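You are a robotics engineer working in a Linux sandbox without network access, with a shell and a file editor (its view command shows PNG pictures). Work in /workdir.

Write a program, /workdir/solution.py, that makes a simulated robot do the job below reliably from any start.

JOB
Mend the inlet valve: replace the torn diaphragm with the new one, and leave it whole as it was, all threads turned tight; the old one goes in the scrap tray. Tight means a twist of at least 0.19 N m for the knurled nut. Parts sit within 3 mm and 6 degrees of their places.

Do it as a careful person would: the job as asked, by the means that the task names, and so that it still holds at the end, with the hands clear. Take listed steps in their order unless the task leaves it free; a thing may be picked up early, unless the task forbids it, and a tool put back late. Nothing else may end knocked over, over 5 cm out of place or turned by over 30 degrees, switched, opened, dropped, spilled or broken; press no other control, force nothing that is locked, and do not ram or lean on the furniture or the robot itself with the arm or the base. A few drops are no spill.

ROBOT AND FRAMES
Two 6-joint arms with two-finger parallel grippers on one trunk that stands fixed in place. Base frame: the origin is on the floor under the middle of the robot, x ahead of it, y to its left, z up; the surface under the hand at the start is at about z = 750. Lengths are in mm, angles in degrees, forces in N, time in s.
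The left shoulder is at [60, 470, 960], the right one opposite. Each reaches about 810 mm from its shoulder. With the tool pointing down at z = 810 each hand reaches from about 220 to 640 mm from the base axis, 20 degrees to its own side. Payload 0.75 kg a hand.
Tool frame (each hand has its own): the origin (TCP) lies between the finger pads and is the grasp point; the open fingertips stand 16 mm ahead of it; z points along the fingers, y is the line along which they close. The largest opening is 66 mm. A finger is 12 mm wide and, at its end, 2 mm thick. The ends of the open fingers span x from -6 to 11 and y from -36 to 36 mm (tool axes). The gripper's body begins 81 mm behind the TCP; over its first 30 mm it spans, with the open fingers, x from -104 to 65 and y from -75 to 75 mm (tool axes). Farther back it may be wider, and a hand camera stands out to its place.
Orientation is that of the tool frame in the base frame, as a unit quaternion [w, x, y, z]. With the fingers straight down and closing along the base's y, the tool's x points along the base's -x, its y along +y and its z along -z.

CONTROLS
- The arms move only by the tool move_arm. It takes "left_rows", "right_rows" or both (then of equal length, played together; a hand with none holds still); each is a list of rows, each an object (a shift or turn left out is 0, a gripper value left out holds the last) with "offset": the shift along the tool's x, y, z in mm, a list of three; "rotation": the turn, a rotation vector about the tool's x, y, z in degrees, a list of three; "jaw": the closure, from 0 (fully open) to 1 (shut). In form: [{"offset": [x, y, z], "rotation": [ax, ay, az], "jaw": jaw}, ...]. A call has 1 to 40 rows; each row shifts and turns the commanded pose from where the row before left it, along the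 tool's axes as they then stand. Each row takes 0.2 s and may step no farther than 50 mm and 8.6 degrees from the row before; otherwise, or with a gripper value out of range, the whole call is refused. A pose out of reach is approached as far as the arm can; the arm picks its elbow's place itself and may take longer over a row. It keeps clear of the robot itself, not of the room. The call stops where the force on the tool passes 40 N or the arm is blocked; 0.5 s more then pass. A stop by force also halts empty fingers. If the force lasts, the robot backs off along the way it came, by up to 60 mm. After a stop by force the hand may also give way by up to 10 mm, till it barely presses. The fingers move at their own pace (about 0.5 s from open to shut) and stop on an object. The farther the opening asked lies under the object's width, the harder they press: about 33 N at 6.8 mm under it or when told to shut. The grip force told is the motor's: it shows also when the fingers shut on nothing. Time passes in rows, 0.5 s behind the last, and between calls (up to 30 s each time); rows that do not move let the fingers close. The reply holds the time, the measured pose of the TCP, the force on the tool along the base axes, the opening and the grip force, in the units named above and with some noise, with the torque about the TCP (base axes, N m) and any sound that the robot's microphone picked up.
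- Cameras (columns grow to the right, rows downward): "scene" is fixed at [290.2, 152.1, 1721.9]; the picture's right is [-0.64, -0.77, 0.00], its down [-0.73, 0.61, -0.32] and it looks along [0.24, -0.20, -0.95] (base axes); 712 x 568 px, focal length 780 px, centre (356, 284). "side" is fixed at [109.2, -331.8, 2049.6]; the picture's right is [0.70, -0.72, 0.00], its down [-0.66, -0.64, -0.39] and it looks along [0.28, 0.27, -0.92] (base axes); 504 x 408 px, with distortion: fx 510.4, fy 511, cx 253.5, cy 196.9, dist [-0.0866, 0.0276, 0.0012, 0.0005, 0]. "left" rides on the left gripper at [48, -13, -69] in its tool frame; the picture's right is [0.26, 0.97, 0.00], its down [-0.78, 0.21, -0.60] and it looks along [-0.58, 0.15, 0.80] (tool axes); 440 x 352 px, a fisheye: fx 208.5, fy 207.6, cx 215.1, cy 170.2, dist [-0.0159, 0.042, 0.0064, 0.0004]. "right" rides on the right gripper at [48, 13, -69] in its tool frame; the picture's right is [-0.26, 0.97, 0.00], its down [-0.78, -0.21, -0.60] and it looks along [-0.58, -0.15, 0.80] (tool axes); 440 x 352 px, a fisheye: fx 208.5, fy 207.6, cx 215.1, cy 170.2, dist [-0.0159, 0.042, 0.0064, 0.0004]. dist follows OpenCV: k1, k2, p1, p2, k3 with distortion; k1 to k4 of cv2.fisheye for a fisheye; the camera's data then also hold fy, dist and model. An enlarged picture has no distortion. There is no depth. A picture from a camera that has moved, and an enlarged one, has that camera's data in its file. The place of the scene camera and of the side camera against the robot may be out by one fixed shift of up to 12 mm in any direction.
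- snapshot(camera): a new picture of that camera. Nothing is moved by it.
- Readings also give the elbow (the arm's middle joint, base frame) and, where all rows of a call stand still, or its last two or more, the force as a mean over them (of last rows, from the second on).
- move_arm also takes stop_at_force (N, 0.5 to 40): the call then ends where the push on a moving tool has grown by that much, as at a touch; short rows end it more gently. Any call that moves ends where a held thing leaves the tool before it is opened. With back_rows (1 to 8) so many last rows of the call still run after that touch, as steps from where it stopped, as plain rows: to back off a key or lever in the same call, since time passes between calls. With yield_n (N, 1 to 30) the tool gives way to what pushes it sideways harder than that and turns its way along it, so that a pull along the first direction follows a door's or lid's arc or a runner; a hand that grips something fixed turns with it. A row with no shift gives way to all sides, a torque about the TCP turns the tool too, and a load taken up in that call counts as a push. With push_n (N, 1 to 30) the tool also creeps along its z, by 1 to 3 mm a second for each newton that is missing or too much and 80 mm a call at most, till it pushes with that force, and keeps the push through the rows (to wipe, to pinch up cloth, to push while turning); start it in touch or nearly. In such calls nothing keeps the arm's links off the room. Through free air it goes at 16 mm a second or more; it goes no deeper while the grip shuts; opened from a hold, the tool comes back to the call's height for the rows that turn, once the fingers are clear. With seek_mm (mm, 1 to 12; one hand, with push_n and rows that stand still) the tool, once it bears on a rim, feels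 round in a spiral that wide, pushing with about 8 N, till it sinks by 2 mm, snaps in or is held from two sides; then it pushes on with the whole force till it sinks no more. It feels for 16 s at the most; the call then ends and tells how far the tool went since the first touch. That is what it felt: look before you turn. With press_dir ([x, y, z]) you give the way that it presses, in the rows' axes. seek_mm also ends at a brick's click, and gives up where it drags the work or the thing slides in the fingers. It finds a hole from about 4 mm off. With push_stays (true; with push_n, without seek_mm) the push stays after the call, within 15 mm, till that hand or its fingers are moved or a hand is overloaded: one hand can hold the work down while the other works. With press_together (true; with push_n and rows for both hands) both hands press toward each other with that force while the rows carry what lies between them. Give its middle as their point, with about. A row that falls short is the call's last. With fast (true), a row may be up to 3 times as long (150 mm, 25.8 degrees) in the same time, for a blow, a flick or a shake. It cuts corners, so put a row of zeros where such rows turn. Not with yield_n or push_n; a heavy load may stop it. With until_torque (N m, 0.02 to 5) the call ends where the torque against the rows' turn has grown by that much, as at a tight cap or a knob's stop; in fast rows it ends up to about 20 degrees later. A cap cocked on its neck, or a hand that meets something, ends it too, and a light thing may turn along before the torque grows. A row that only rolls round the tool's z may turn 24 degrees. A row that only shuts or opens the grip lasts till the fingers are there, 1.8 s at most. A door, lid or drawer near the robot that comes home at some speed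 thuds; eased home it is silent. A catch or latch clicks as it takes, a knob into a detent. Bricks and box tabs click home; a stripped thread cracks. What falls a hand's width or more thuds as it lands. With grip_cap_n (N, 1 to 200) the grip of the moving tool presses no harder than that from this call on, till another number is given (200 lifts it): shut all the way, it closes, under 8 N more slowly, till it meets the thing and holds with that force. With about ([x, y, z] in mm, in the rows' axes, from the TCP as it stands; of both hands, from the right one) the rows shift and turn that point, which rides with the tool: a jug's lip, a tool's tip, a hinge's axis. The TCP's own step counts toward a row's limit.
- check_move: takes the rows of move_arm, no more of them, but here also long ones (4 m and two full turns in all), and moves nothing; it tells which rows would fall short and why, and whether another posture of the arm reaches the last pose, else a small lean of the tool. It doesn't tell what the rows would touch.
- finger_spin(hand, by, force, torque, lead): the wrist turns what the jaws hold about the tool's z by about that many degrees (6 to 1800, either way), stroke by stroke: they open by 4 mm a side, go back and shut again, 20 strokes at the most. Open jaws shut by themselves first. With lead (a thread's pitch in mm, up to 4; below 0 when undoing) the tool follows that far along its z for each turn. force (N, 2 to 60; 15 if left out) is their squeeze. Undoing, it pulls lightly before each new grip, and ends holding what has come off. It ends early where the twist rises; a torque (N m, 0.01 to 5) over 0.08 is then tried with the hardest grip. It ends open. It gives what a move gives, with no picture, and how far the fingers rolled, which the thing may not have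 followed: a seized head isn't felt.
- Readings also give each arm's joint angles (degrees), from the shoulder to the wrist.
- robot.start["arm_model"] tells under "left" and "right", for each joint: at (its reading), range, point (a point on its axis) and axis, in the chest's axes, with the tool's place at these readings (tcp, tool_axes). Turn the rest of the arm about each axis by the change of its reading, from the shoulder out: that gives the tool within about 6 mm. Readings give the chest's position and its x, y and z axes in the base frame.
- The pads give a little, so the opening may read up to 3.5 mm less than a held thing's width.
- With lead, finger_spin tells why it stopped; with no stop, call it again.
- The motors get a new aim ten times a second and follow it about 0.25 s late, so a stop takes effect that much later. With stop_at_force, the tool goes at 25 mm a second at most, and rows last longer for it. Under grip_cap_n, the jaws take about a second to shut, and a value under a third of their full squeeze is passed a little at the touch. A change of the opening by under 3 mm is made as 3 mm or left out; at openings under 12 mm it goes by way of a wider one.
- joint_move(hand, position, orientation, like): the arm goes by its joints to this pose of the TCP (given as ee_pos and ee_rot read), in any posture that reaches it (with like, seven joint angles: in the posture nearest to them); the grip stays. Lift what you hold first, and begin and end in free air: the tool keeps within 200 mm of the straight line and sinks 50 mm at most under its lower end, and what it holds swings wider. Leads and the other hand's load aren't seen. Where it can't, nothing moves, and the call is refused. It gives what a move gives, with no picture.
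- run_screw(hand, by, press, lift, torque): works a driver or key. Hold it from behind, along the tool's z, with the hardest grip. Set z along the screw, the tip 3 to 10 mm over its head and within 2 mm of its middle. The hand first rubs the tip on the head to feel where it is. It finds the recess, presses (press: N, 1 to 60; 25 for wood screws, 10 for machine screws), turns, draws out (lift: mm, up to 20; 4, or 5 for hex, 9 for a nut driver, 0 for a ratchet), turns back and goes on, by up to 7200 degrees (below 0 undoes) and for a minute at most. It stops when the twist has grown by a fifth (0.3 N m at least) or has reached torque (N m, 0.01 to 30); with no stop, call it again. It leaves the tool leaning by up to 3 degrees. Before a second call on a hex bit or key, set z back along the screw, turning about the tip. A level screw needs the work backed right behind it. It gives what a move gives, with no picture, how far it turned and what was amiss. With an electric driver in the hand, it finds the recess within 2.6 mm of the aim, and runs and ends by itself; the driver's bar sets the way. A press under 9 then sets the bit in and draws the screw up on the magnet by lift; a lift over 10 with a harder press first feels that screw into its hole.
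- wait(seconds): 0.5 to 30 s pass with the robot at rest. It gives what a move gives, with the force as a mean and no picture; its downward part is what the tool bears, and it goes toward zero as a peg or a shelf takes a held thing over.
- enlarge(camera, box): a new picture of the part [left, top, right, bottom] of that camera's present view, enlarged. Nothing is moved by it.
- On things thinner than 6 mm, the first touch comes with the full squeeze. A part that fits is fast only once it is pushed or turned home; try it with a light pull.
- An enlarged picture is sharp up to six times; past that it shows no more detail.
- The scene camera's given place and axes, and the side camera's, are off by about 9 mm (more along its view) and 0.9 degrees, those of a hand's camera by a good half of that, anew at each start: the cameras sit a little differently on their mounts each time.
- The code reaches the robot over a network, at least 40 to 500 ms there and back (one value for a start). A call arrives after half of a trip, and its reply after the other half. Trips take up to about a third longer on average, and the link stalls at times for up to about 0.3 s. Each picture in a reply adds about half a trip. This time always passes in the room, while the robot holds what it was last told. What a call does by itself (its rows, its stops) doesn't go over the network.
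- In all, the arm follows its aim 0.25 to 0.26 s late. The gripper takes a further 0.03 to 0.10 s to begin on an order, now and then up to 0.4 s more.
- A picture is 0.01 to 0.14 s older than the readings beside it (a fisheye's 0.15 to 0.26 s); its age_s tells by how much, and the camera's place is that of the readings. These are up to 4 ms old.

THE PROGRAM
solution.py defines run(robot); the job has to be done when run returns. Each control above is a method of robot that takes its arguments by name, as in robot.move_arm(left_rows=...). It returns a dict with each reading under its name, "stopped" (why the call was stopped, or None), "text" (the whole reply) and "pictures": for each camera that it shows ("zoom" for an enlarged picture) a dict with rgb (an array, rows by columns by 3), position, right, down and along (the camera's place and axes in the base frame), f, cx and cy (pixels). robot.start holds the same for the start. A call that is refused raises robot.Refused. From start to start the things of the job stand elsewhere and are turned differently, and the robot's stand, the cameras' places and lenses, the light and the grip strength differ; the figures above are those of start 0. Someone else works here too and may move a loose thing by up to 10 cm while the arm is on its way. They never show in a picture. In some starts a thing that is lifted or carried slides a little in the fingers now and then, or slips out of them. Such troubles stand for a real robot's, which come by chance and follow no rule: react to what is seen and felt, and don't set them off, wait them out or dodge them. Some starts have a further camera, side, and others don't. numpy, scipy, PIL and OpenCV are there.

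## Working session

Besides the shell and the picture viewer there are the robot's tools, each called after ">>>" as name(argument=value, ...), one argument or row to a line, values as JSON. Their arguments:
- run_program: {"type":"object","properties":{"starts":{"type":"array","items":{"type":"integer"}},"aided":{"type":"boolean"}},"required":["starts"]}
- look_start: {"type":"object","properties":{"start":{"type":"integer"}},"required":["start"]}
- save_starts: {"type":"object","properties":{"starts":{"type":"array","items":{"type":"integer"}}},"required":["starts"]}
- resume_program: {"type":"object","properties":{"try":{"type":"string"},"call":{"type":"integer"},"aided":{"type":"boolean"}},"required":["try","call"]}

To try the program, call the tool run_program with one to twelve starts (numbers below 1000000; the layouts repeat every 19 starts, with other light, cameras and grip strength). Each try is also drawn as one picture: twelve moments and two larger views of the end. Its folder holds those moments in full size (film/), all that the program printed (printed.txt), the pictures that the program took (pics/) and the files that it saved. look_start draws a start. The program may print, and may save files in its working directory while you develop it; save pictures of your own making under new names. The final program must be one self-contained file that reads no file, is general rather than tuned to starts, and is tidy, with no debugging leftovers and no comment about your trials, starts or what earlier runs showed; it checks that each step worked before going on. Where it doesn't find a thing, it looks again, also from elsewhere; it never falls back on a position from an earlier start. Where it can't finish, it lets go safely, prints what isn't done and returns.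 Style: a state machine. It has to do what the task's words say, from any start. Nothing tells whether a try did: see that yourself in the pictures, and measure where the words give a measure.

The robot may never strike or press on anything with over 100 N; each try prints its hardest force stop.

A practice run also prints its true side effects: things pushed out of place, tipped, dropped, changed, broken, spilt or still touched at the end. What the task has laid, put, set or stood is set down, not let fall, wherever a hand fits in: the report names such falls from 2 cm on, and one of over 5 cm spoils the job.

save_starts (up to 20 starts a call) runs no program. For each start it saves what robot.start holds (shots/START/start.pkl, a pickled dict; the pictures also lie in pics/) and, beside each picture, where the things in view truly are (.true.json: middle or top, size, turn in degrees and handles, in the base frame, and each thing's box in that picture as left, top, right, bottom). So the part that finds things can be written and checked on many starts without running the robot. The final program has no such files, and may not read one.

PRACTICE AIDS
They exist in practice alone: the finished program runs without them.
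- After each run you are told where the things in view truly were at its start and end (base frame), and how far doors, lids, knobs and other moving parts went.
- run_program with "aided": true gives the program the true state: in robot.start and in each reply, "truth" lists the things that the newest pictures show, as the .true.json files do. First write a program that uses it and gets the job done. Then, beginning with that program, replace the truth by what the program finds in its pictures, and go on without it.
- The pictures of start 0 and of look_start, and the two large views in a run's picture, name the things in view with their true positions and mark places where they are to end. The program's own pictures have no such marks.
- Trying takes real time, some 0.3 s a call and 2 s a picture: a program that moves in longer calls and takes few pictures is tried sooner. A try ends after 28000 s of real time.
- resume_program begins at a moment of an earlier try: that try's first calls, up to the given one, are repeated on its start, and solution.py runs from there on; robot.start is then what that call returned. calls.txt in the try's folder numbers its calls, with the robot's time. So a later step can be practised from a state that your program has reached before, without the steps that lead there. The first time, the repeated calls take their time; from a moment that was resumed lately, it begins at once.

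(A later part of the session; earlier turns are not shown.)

>>> run_program(
  starts=[114,115,117,118,119,120,121,122,123,124],
  aided=true,
)

```text
start 114: the program ran to its end; ended at 1087 s after 598 calls; force stops 0; side effects: none; picture: runs/074_start114/film.png
truly, at the start (base frame, mm): inlet valve body middle [527.0, -127.0, 816.0], turned -110.0 degrees; new diaphragm middle [475.0, -358.0, 770.0], turned -3.0 degrees; valve bonnet middle [527.0, -127.0, 832.0], turned -110.0 degrees; solenoid coil middle [516.0, -123.0, 839.0], turned -110.0 degrees; yoke plate middle [527.0, -127.0, 857.0], turned -110.0 degrees; coil plug middle [494.0, -114.0, 842.0], turned -110.0 degrees; knurled nut middle [540.0, -91.0, 869.0], turned -110.0 degrees; knurled nut middle [514.0, -162.0, 869.0], turned -110.0 degrees; inlet scrap top [448.0, 134.0, 763.0], turned -89.0 degrees; scrap tray middle [448.0, 134.0, 770.0], turned -89.0 degrees; inlet valve parts board middle [510.0, -80.0, 754.0], turned -89.0 degrees
truly, at the end (base frame, mm): inlet valve body middle [489.0, -164.0, 816.0], turned -108.0 degrees; new diaphragm middle [474.0, -360.0, 770.0], turned -3.0 degrees; valve bonnet middle [489.0, -165.0, 832.0], turned -108.0 degrees; spacer ring middle [489.0, -165.0, 819.0], turned -108.0 degrees; solenoid coil middle [596.0, -132.0, 777.0], turned 171.0 degrees; yoke plate middle [454.0, -481.0, 754.0], turned -180.0 degrees; coil plug middle [619.0, -132.0, 772.0], turned 169.0 degrees; knurled nut middle [362.0, -80.0, 757.0], turned 5.0 degrees; knurled nut middle [551.0, -326.0, 766.0], turned -30.0 degrees; inlet scrap top [447.0, 133.0, 763.0], turned -89.0 degrees; scrap tray middle [447.0, 133.0, 770.0], turned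 -89.0 degrees; teal napkin middle [619.0, -556.0, 769.0], its own corners [[691.0, -564.0, 752.0], [665.0, -637.0, 751.0], [624.0, -586.0, 799.0], [642.0, -472.0, 751.0]], 26% lying open; green shorts middle [702.0, 428.0, 781.0], its own corners (two of the hem, then the upper outer ends) [[743.0, 475.0, 751.0], [636.0, 455.0, 751.0], [624.0, 444.0, 784.0], [699.0, 534.0, 752.0]], the middle of its top edge [622.0, 394.0, 807.0], 22% lying open
DRILL coil [-12.  11.] @373
strip: dropped @376
strip: no hand gets at the coil @413
strip: no hand gets at the coil @457
strip: no hand gets at the coil @482
strip: no hand gets at the coil @508
strip: no hand gets at the coil @552
strip: no hand gets at the coil @596
Not done: the new diaphragm is not fitted; the bonnet is not fitted; the spacer ring is not fitted; the coil is not fitted; the yoke is not fitted; the nuts are not tightened; the torn diaphragm is not in the scrap tray; strip was given up. @598

start 115: the program ran to its end; ended at 906 s after 470 calls; force stops 0; side effects: none; picture: runs/074_start115/film.png
truly, at the start (base frame, mm): inlet valve body middle [471.0, -135.0, 816.0], turned -67.0 degrees; new diaphragm middle [463.0, -333.0, 770.0], turned -37.0 degrees; valve bonnet middle [471.0, -135.0, 832.0], turned -67.0 degrees; spacer ring middle [471.0, -135.0, 819.0], turned -67.0 degrees; solenoid coil middle [460.0, -139.0, 839.0], turned -67.0 degrees; yoke plate middle [471.0, -135.0, 857.0], turned -67.0 degrees; coil plug middle [439.0, -149.0, 842.0], turned -67.0 degrees; knurled nut middle [456.0, -100.0, 869.0], turned -67.0 degrees; knurled nut middle [486.0, -170.0, 869.0], turned -67.0 degrees; inlet scrap top [417.0, 141.0, 763.0], turned -86.0 degrees;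 scrap tray middle [417.0, 141.0, 770.0], turned -86.0 degrees; inlet valve parts board middle [491.0, -70.0, 754.0], turned -86.0 degrees; teal napkin middle [619.0, -506.0, 769.0], its own corners [[691.0, -514.0, 752.0], [665.0, -587.0, 751.0], [624.0, -536.0, 799.0], [642.0, -422.0, 751.0]], 26% lying open
truly, at the end (base frame, mm): inlet valve body middle [471.0, -135.0, 816.0], turned -66.0 degrees; new diaphragm middle [463.0, -333.0, 770.0], turned -37.0 degrees; valve bonnet middle [470.0, -135.0, 832.0], turned -67.0 degrees; spacer ring middle [470.0, -135.0, 819.0], turned -66.0 degrees; solenoid coil middle [459.0, -140.0, 839.0], turned -66.0 degrees; yoke plate middle [507.0, -227.0, 763.0], turned -156.0 degrees; coil plug middle [438.0, -149.0, 842.0], turned -66.0 degrees; knurled nut middle [349.0, -283.0, 757.0], turned 30.0 degrees; knurled nut middle [515.0, -419.0, 757.0], turned 8.0 degrees; inlet scrap top [417.0, 141.0, 763.0], turned -86.0 degrees; teal napkin middle [619.0, -506.0, 769.0], its own corners [[691.0, -514.0, 752.0], [665.0, -587.0, 751.0], [624.0, -536.0, 799.0], [642.0, -422.0, 751.0]], 26% lying open; scrap tray middle [417.0, 141.0, 770.0], turned -86.0 degrees; green shorts middle [702.0, 478.0, 781.0], its own corners (two of the hem, then the upper outer ends) [[743.0, 525.0, 751.0], [636.0, 505.0, 751.0], [624.0, 494.0, 784.0], [699.0, 584.0, 752.0]], the middle of its top edge [622.0, 444.0, 807.0], 22% lying open
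DRILL yoke [ 20. -21.] @303
strip: dropped @306
strip: no hand gets at the yoke @343
strip: no hand gets at the yoke @368
strip: no hand gets at the yoke @393
strip: no hand gets at the yoke @418
strip: no hand gets at the yoke @443
strip: no hand gets at the yoke @468
Not done: the new diaphragm is not fitted; the bonnet is not fitted; the spacer ring is not fitted; the coil is not fitted; the yoke is not fitted; the nuts are not tightened; the torn diaphragm is not in the scrap tray; strip was given up. @470

start 117: the program ran to its end; ended at 1446 s after 751 calls; force stops 0; side effects: none; picture: runs/074_start117/film.png
truly, at the start (base frame, mm): inlet valve body middle [486.0, -199.0, 816.0], turned -98.0 degrees; new diaphragm middle [536.0, -370.0, 770.0], turned 50.0 degrees; valve bonnet middle [486.0, -199.0, 832.0], turned -98.0 degrees; spacer ring middle [486.0, -199.0, 819.0], turned -98.0 degrees; solenoid coil middle [475.0, -197.0, 839.0], turned -98.0 degrees; yoke plate middle [486.0, -199.0, 857.0], turned -98.0 degrees; coil plug middle [451.0, -194.0, 842.0], turned -98.0 degrees; knurled nut middle [491.0, -161.0, 869.0], turned -98.0 degrees; knurled nut middle [481.0, -236.0, 869.0], turned -98.0 degrees; inlet scrap top [443.0, 84.0, 763.0], turned -87.0 degrees; scrap tray middle [443.0, 84.0, 770.0], turned -87.0 degrees; inlet valve parts board middle [514.0, -128.0, 754.0], turned -87.0 degrees
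truly, at the end (base frame, mm): inlet valve body middle [483.0, -197.0, 816.0], turned -96.0 degrees; new diaphragm middle [536.0, -370.0, 770.0], turned 50.0 degrees; valve bonnet middle [483.0, -198.0, 832.0], turned -96.0 degrees; spacer ring middle [482.0, -198.0, 819.0], turned -96.0 degrees; solenoid coil middle [300.0, -434.0, 773.0], turned 161.0 degrees; yoke plate middle [309.0, -423.0, 754.0], turned -179.0 degrees; coil plug middle [293.0, -456.0, 770.0], turned 162.0 degrees; knurled nut middle [346.0, -108.0, 757.0], turned 28.0 degrees; knurled nut middle [458.0, -382.0, 766.0], turned 9.0 degrees; inlet scrap top [443.0, 84.0, 763.0], turned -87.0 degrees; teal napkin middle [670.0, -555.0, 769.0], its own corners [[741.0, -563.0, 752.0], [715.0, -637.0, 751.0], [674.0, -586.0, 799.0], [692.0, -472.0, 751.0]], 26% lying open; inlet valve parts board middle [514.0, -128.0, 754.0], turned -87.0 degrees; scrap tray middle [443.0, 84.0, 770.0], turned -87.0 degrees
DRILL coil [ 39. -23.] @331
strip: dropped @334
strip: the coil is not where it was @402
strip: the coil is not where it was @473
strip: the coil is not where it was @531
strip: the coil is not where it was @588
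strip: the coil is not where it was @687
strip: the coil is not where it was @745
Not done: the new diaphragm is not fitted; the bonnet is not fitted; the spacer ring is not fitted; the coil is not fitted; the yoke is not fitted; the nuts are not tightened; the torn diaphragm is not in the scrap tray; strip was given up. @751

start 118: the program ran to its end; ended at 1907 s after 1188 calls; force stops 0; side effects: none; picture: runs/074_start118/film.png
truly, at the start (base frame, mm): inlet valve body middle [428.0, -96.0, 816.0], turned -89.0 degrees; new diaphragm middle [411.0, -233.0, 770.0], turned -100.0 degrees; valve bonnet middle [428.0, -96.0, 832.0], turned -89.0 degrees; spacer ring middle [428.0, -96.0, 819.0], turned -89.0 degrees; solenoid coil middle [416.0, -96.0, 839.0], turned -89.0 degrees; yoke plate middle [428.0, -96.0, 857.0], turned -89.0 degrees; coil plug middle [393.0, -97.0, 842.0], turned -89.0 degrees; knurled nut middle [427.0, -58.0, 869.0], turned -89.0 degrees; knurled nut middle [429.0, -134.0, 869.0], turned -89.0 degrees; inlet scrap top [435.0, 186.0, 763.0], turned -100.0 degrees; scrap tray middle [435.0, 186.0, 770.0], turned -100.0 degrees; inlet valve parts board middle [456.0, -36.0, 754.0], turned -100.0 degrees
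truly, at the end (base frame, mm): inlet valve body middle [418.0, -97.0, 816.0], turned -88.0 degrees; new diaphragm middle [418.0, -97.0, 800.0], turned 3.0 degrees; valve bonnet middle [418.0, -98.0, 832.0], turned -88.0 degrees; spacer ring middle [418.0, -98.0, 819.0], turned -87.0 degrees; solenoid coil middle [406.0, -99.0, 839.0], turned -88.0 degrees; yoke plate middle [418.0, -97.0, 857.0], turned 93.0 degrees; coil plug middle [383.0, -100.0, 842.0], turned -88.0 degrees; knurled nut middle [416.0, -59.0, 869.0], turned -55.0 degrees; knurled nut middle [419.0, -135.0, 869.0], turned 158.0 degrees; torn diaphragm middle [438.0, 186.0, 774.0], turned -40.0 degrees; inlet scrap top [435.0, 186.0, 763.0], turned -100.0 degrees; scrap tray middle [435.0, 186.0, 770.0], turned -100.0 degrees; teal napkin middle [619.0, -506.0, 769.0], its own corners [[691.0, -514.0, 752.0], [665.0, -587.0, 751.0], [624.0, -536.0, 799.0], [642.0, -422.0, 751.0]], 26% lying open; green shorts middle [702.0, 478.0, 781.0], its own corners (two of the hem, then the upper outer ends) [[743.0, 525.0, 751.0], [636.0, 505.0, 751.0], [624.0, 494.0, 784.0], [699.0, 584.0, 752.0]], the middle of its top edge [622.0, 444.0, 807.0], 22% lying open
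DRILL knurled nut [-39.   6.] @207
take_off_nuts: dropped @210
strip: something has slipped out of the right hand @391
DRILL yoke [10.  9.] @664
build_up: dropped @667
DRILL knurled nut [38. 21.] @802
run_nuts_down: dropped @805
The valve is mended, its nuts took 0.41 and 0.36 N m, and the torn diaphragm lies in the scrap tray. @1188

start 119: the program ran to its end; ended at 1459 s after 849 calls; force stops 0; side effects: none; picture: runs/074_start119/film.png
truly, at the start (base frame, mm): inlet valve body middle [448.0, -82.0, 816.0], turned -87.0 degrees; new diaphragm middle [418.0, -215.0, 770.0], turned -129.0 degrees; valve bonnet middle [448.0, -82.0, 832.0], turned -87.0 degrees; spacer ring middle [448.0, -82.0, 819.0], turned -87.0 degrees; solenoid coil middle [437.0, -83.0, 839.0], turned -87.0 degrees; yoke plate middle [448.0, -82.0, 857.0], turned -87.0 degrees; coil plug middle [413.0, -84.0, 842.0], turned -87.0 degrees; knurled nut middle [446.0, -44.0, 869.0], turned -87.0 degrees; knurled nut middle [450.0, -120.0, 869.0], turned -87.0 degrees; inlet scrap top [435.0, 162.0, 763.0], turned -97.0 degrees; scrap tray middle [435.0, 162.0, 770.0], turned -97.0 degrees; inlet valve parts board middle [470.0, -58.0, 754.0], turned -97.0 degrees
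truly, at the end (base frame, mm): inlet valve body middle [436.0, -85.0, 816.0], turned -83.0 degrees; new diaphragm middle [437.0, -84.0, 800.0], turned -15.0 degrees; valve bonnet middle [437.0, -84.0, 832.0], turned -83.0 degrees; spacer ring middle [438.0, -84.0, 819.0], turned -83.0 degrees; solenoid coil middle [539.0, -88.0, 774.0], turned 104.0 degrees; yoke plate middle [478.0, -292.0, 763.0], turned -150.0 degrees; coil plug middle [562.0, -82.0, 777.0], turned 104.0 degrees; knurled nut middle [379.0, -285.0, 766.0], turned 4.0 degrees; knurled nut middle [290.0, -204.0, 757.0], turned 40.0 degrees; torn diaphragm middle [290.0, -29.0, 761.0], turned -136.0 degrees; inlet scrap top [435.0, 162.0, 763.0], turned -97.0 degrees; scrap tray middle [435.0, 162.0, 770.0], turned -97.0 degrees; teal napkin middle [620.0, -505.0, 769.0], its own corners [[691.0, -513.0, 752.0], [665.0, -587.0, 751.0], [624.0, -536.0, 799.0], [642.0, -422.0, 751.0]], 26% lying open; green shorts middle [702.0, 479.0, 781.0], its own corners (two of the hem, then the upper outer ends) [[742.0, 525.0, 751.0], [636.0, 506.0, 751.0], [624.0, 494.0, 784.0], [699.0, 584.0, 752.0]], the middle of its top edge [622.0, 444.0, 807.0], 22% lying open
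DRILL torn diaphragm [-32.  -7.] @454
take_out_old: dropped @457
take_out_old: no hand gets at the torn diaphragm @492
DRILL coil [-29.  20.] @654
build_up: dropped @657
build_up: no hand gets at the coil @692
build_up: no hand gets at the coil @727
build_up: no hand gets at the coil @752
build_up: no hand gets at the coil @787
build_up: no hand gets at the coil @822
build_up: no hand gets at the coil @847
Not done: the coil is not fitted; the yoke is not fitted; the nuts are not tightened; the torn diaphragm is not in the scrap tray; build_up was given up. @849

start 120: the program ran to its end; ended at 1986 s after 1136 calls; force stops 0; side effects: none; picture: runs/074_start120/film.png
truly, at the start (base frame, mm): inlet valve body middle [491.0, -140.0, 816.0], turned -83.0 degrees; new diaphragm middle [421.0, -267.0, 770.0], turned -145.0 degrees; valve bonnet middle [491.0, -140.0, 832.0], turned -83.0 degrees; spacer ring middle [491.0, -140.0, 819.0], turned -83.0 degrees; solenoid coil middle [480.0, -141.0, 839.0], turned -83.0 degrees; yoke plate middle [491.0, -140.0, 857.0], turned -83.0 degrees; coil plug middle [456.0, -144.0, 842.0], turned -83.0 degrees; knurled nut middle [486.0, -102.0, 869.0], turned -83.0 degrees; knurled nut middle [496.0, -178.0, 869.0], turned -83.0 degrees; inlet scrap top [463.0, 113.0, 763.0], turned -96.0 degrees; scrap tray middle [463.0, 113.0, 770.0], turned -96.0 degrees; inlet valve parts board middle [498.0, -107.0, 754.0], turned -96.0 degrees
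truly, at the end (base frame, mm): inlet valve body middle [488.0, -139.0, 816.0], turned -80.0 degrees; new diaphragm middle [488.0, -139.0, 800.0], turned -5.0 degrees; plunger middle [488.0, -139.0, 819.0], turned -60.0 degrees; return spring middle [488.0, -139.0, 835.0], turned -44.0 degrees; valve bonnet middle [366.0, -108.0, 773.0], turned -109.0 degrees; spacer ring middle [355.0, -104.0, 769.0], turned -111.0 degrees; solenoid coil middle [294.0, -237.0, 765.0], turned -89.0 degrees; yoke plate middle [454.0, -338.0, 763.0], turned -178.0 degrees; coil plug middle [271.0, -238.0, 768.0], turned -89.0 degrees; knurled nut middle [387.0, -353.0, 766.0], turned 11.0 degrees; knurled nut middle [465.0, -465.0, 757.0], turned -27.0 degrees; torn diaphragm middle [303.0, -30.0, 761.0], turned -150.0 degrees; inlet scrap top [463.0, 113.0, 763.0], turned -96.0 degrees; teal napkin middle [620.0, -555.0, 769.0], its own corners [[691.0, -563.0, 752.0], [665.0, -637.0, 751.0], [624.0, -586.0, 799.0], [642.0, -472.0, 751.0]], 26% lying open; scrap tray middle [463.0, 113.0, 770.0], turned -96.0 degrees; inlet valve parts board middle [499.0, -107.0, 754.0], turned -96.0 degrees
DRILL yoke [44. -2.] @309
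strip: dropped @312
The yoke shows nowhere; it will be felt for where it came from. @493
strip: the grip on the yoke is 26.0 mm wide @501
The yoke shows nowhere; it will be felt for where it came from. @689
strip: the yoke has slipped out of the fingers @705
DRILL bonnet [ -4. -20.] @888
build_up: dropped @891
build_up: no hand gets at the bonnet @937
build_up: the bonnet is not where it was @971
build_up: the bonnet is not where it was @1023
build_up: the grip on the bonnet is 36.6 mm wide @1066
build_up: no hand gets at the bonnet @1092
build_up: the grip on the bonnet is 30.6 mm wide @1130
Not done: the bonnet is not fitted; the spacer ring is not fitted; the coil is not fitted; the yoke is not fitted; the nuts are not tightened; the torn diaphragm is not in the scrap tray; build_up was given up. @1136

start 121: the program ran to its end; ended at 1801 s after 1239 calls; force stops 0; side effects: none; picture: runs/074_start121/film.png
truly, at the start (base frame, mm): inlet valve body middle [457.0, 55.0, 816.0], turned -91.0 degrees; new diaphragm middle [411.0, -187.0, 770.0], turned 10.0 degrees; valve bonnet middle [457.0, 55.0, 832.0], turned -91.0 degrees; spacer ring middle [457.0, 55.0, 819.0], turned -91.0 degrees; solenoid coil middle [446.0, 56.0, 839.0], turned -91.0 degrees; yoke plate middle [457.0, 55.0, 857.0], turned -91.0 degrees; coil plug middle [422.0, 56.0, 842.0], turned -91.0 degrees; knurled nut middle [458.0, 93.0, 869.0], turned -91.0 degrees; knurled nut middle [457.0, 17.0, 869.0], turned -91.0 degrees; inlet scrap top [423.0, 244.0, 763.0], turned -93.0 degrees; scrap tray middle [423.0, 244.0, 770.0], turned -93.0 degrees; inlet valve parts board middle [470.0, 25.0, 754.0], turned -93.0 degrees
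truly, at the end (base frame, mm): inlet valve body middle [455.0, 56.0, 816.0], turned -90.0 degrees; new diaphragm middle [455.0, 56.0, 800.0], turned -7.0 degrees; plunger middle [455.0, 56.0, 819.0], turned -104.0 degrees; return spring middle [456.0, 56.0, 835.0], turned -104.0 degrees; valve bonnet middle [456.0, 56.0, 832.0], turned -90.0 degrees; spacer ring middle [456.0, 57.0, 819.0], turned -90.0 degrees; solenoid coil middle [444.0, 56.0, 839.0], turned -90.0 degrees; yoke plate middle [456.0, 56.0, 857.0], turned -90.0 degrees; coil plug middle [421.0, 56.0, 842.0], turned -90.0 degrees; knurled nut middle [455.0, 94.0, 869.0], turned 139.0 degrees; knurled nut middle [456.0, 18.0, 869.0], turned 128.0 degrees; torn diaphragm middle [423.0, 245.0, 774.0], turned -102.0 degrees; inlet scrap top [423.0, 244.0, 763.0], turned -93.0 degrees; scrap tray middle [423.0, 244.0, 770.0], turned -93.0 degrees; teal napkin middle [620.0, -455.0, 769.0], its own corners [[691.0, -463.0, 752.0], [665.0, -537.0, 751.0], [624.0, -486.0, 799.0], [642.0, -372.0, 751.0]], 26% lying open; green shorts middle [702.0, 529.0, 781.0], its own corners (two of the hem, then the upper outer ends) [[742.0, 575.0, 751.0], [636.0, 556.0, 751.0], [624.0, 544.0, 784.0], [699.0, 634.0, 752.0]], the middle of its top edge [622.0, 494.0, 807.0], 22% lying open
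DRILL knurled nut [ 35. -23.] @253
take_off_nuts: dropped @256
DRILL coil [29. -7.] @454
strip: dropped @457
DRILL torn diaphragm [-41. -19.] @637
take_out_old: dropped @640
The valve is mended, its nuts took 0.43 and 0.49 N m, and the torn diaphragm lies in the scrap tray. @1239

start 122: the program ran to its end; ended at 977 s after 549 calls; force stops 0; side effects: none; picture: runs/074_start122/film.png
truly, at the start (base frame, mm): inlet valve body middle [567.0, -200.0, 816.0], turned -128.0 degrees; new diaphragm middle [435.0, -279.0, 767.0], turned -160.0 degrees; valve bonnet middle [567.0, -200.0, 832.0], turned -128.0 degrees; spacer ring middle [567.0, -200.0, 819.0], turned -128.0 degrees; solenoid coil middle [558.0, -193.0, 839.0], turned -128.0 degrees; yoke plate middle [567.0, -200.0, 857.0], turned -128.0 degrees; coil plug middle [539.0, -178.0, 842.0], turned -128.0 degrees; knurled nut middle [590.0, -170.0, 869.0], turned -128.0 degrees; knurled nut middle [544.0, -230.0, 869.0], turned -128.0 degrees; inlet scrap top [500.0, 85.0, 763.0], turned -90.0 degrees; scrap tray middle [500.0, 85.0, 770.0], turned -90.0 degrees; inlet valve parts board middle [560.0, -130.0, 754.0], turned -90.0 degrees
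truly, at the end (base frame, mm): inlet valve body middle [530.0, -223.0, 816.0], turned -126.0 degrees; new diaphragm middle [391.0, -147.0, 761.0], turned -127.0 degrees; valve bonnet middle [530.0, -223.0, 832.0], turned -126.0 degrees; spacer ring middle [530.0, -223.0, 819.0], turned -126.0 degrees; solenoid coil middle [521.0, -216.0, 839.0], turned -126.0 degrees; yoke plate middle [551.0, -304.0, 769.0], turned -132.0 degrees; coil plug middle [502.0, -203.0, 842.0], turned -126.0 degrees; knurled nut middle [530.0, -397.0, 766.0], turned -53.0 degrees; knurled nut middle [393.0, -440.0, 757.0], turned -53.0 degrees; inlet scrap top [499.0, 84.0, 763.0], turned -90.0 degrees
DRILL yoke [25. 15.] @382
strip: dropped @385
strip: no hand gets at the yoke @422
strip: no hand gets at the yoke @447
strip: no hand gets at the yoke @472
strip: no hand gets at the yoke @497
strip: no hand gets at the yoke @522
strip: no hand gets at the yoke @547
Not done: the new diaphragm is not fitted; the bonnet is not fitted; the spacer ring is not fitted; the coil is not fitted; the yoke is not fitted; the nuts are not tightened; the torn diaphragm is not in the scrap tray; strip was given up. @549

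start 123: the program ran to its end; ended at 874 s after 526 calls; force stops 0; side effects: none; picture: runs/074_start123/film.png
truly, at the start (base frame, mm): inlet valve body middle [469.0, 47.0, 816.0], turned -75.0 degrees; new diaphragm middle [482.0, -122.0, 770.0], turned -99.0 degrees; valve bonnet middle [469.0, 47.0, 832.0], turned -75.0 degrees; spacer ring middle [469.0, 47.0, 819.0], turned -75.0 degrees; solenoid coil middle [458.0, 44.0, 839.0], turned -75.0 degrees; yoke plate middle [469.0, 47.0, 857.0], turned -75.0 degrees; coil plug middle [435.0, 38.0, 842.0], turned -75.0 degrees; knurled nut middle [459.0, 84.0, 869.0], turned -75.0 degrees; knurled nut middle [479.0, 11.0, 869.0], turned -75.0 degrees; inlet scrap top [459.0, 272.0, 763.0], turned -96.0 degrees; inlet valve parts board middle [498.0, 52.0, 754.0], turned -96.0 degrees; scrap tray middle [459.0, 272.0, 770.0], turned -96.0 degrees
truly, at the end (base frame, mm): inlet valve body middle [444.0, 86.0, 816.0], turned -77.0 degrees; new diaphragm middle [299.0, 28.0, 761.0], turned -71.0 degrees; valve bonnet middle [445.0, 86.0, 832.0], turned -77.0 degrees; spacer ring middle [445.0, 86.0, 819.0], turned -77.0 degrees; solenoid coil middle [433.0, 84.0, 839.0], turned -77.0 degrees; yoke plate middle [480.0, 164.0, 771.0], turned -61.0 degrees; coil plug middle [410.0, 78.0, 842.0], turned -77.0 degrees; knurled nut middle [293.0, 110.0, 757.0], turned 6.0 degrees; knurled nut middle [566.0, 303.0, 766.0], turned 65.0 degrees; inlet scrap top [459.0, 277.0, 763.0], turned -94.0 degrees; scrap tray middle [459.0, 277.0, 770.0], turned -94.0 degrees; teal napkin middle [619.0, -406.0, 769.0], its own corners [[691.0, -414.0, 752.0], [665.0, -487.0, 751.0], [624.0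, -436.0, 799.0], [642.0, -322.0, 751.0]], 26% lying open
DRILL yoke [-21.  22.] @371
strip: dropped @374
strip: no hand gets at the yoke @399
strip: no hand gets at the yoke @424
strip: no hand gets at the yoke @449
strip: no hand gets at the yoke @474
strip: no hand gets at the yoke @499
strip: no hand gets at the yoke @524
Not done: the new diaphragm is not fitted; the bonnet is not fitted; the spacer ring is not fitted; the coil is not fitted; the yoke is not fitted; the nuts are not tightened; the torn diaphragm is not in the scrap tray; strip was given up. @526

start 124: the program ran to its end; ended at 3455 s after 1632 calls; force stops 0; side effects: none; picture: runs/074_start124/film.png
truly, at the start (base frame, mm): inlet valve body middle [438.0, -17.0, 816.0], turned -96.0 degrees; new diaphragm middle [453.0, -206.0, 770.0], turned 138.0 degrees; valve bonnet middle [438.0, -17.0, 832.0], turned -96.0 degrees; spacer ring middle [438.0, -17.0, 819.0], turned -96.0 degrees; solenoid coil middle [427.0, -16.0, 839.0], turned -96.0 degrees; yoke plate middle [438.0, -17.0, 857.0], turned -96.0 degrees; coil plug middle [404.0, -13.0, 842.0], turned -96.0 degrees; knurled nut middle [442.0, 21.0, 869.0], turned -96.0 degrees; knurled nut middle [434.0, -55.0, 869.0], turned -96.0 degrees; inlet scrap top [417.0, 146.0, 763.0], turned -92.0 degrees; scrap tray middle [417.0, 146.0, 770.0], turned -92.0 degrees; inlet valve parts board middle [471.0, -71.0, 754.0], turned -92.0 degrees
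truly, at the end (base frame, mm): inlet valve body middle [402.0, -58.0, 816.0], turned -92.0 degrees; new diaphragm middle [402.0, -58.0, 800.0], turned -149.0 degrees; valve bonnet middle [402.0, -58.0, 832.0], turned -92.0 degrees; spacer ring middle [403.0, -59.0, 819.0], turned -93.0 degrees; solenoid coil middle [205.0, -117.0, 766.0], turned -167.0 degrees; yoke plate middle [430.0, -298.0, 763.0], turned -150.0 degrees; coil plug middle [210.0, -140.0, 763.0], turned -167.0 degrees; knurled nut middle [517.0, -263.0, 766.0], turned -24.0 degrees; knurled nut middle [309.0, -264.0, 757.0], turned 6.0 degrees; torn diaphragm middle [524.0, -172.0, 770.0], turned 173.0 degrees; inlet scrap top [416.0, 145.0, 763.0], turned -92.0 degrees; teal napkin middle [619.0, -506.0, 769.0], its own corners [[691.0, -514.0, 752.0], [665.0, -587.0, 751.0], [624.0, -536.0, 799.0], [642.0, -422.0, 751.0]], 26% lying open; scrap tray middle [416.0, 145.0, 770.0], turned -92.0 degrees; green shorts middle [702.0, 478.0, 781.0], its own corners (two of the hem, then the upper outer ends) [[743.0, 525.0, 751.0], [636.0, 505.0, 751.0], [624.0, 494.0, 784.0], [699.0, 584.0, 752.0]], the middle of its top edge [622.0, 444.0, 807.0], 22% lying open
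DRILL torn diaphragm [-19.   5.] @480
take_out_old: dropped @483
DRILL coil [-12.  -5.] @634
build_up: dropped @637
build_up: no hand gets at the coil @834
build_up: no hand gets at the coil @1018
build_up: no hand gets at the coil @1196
build_up: no hand gets at the coil @1378
build_up: no hand gets at the coil @1449
build_up: no hand gets at the coil @1630
Not done: the coil is not fitted; the yoke is not fitted; the nuts are not tightened; the torn diaphragm is not in the scrap tray; build_up was given up. @1632
```

```bash
cd /workdir && ls && wc -l src/*.py final_071.py && diff -rq src old_src_071
```

```text
__pycache__
build.sh
exp
final_058.py
final_071.py
old_exp_ctx3
old_src_058
old_src_064
old_src_071
old_src_ctx3
old_src_ctx7
old_src_ctx8
pics
runs
shots
solution.py
src
start0
    92 src/a_head.py
   108 src/b_solid.py
    57 src/c_models.py
   200 src/d_vision.py
   144 src/e_eyes.py
    65 src/e_perch.py
    58 src/f_chain.py
   270 src/g_arm.py
    95 src/h_survey.py
   352 src/i_bench.py
   148 src/j_ground.py
   635 src/k_hand.py
   395 src/l_job.py
  2525 final_071.py
  5144 total
Files src/c_models.py and old_src_071/c_models.py differ
Only in src: e_perch.py
Files src/j_ground.py and old_src_071/j_ground.py differ
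Files src/k_hand.py and old_src_071/k_hand.py differ
Files src/l_job.py and old_src_071/l_job.py differ
```

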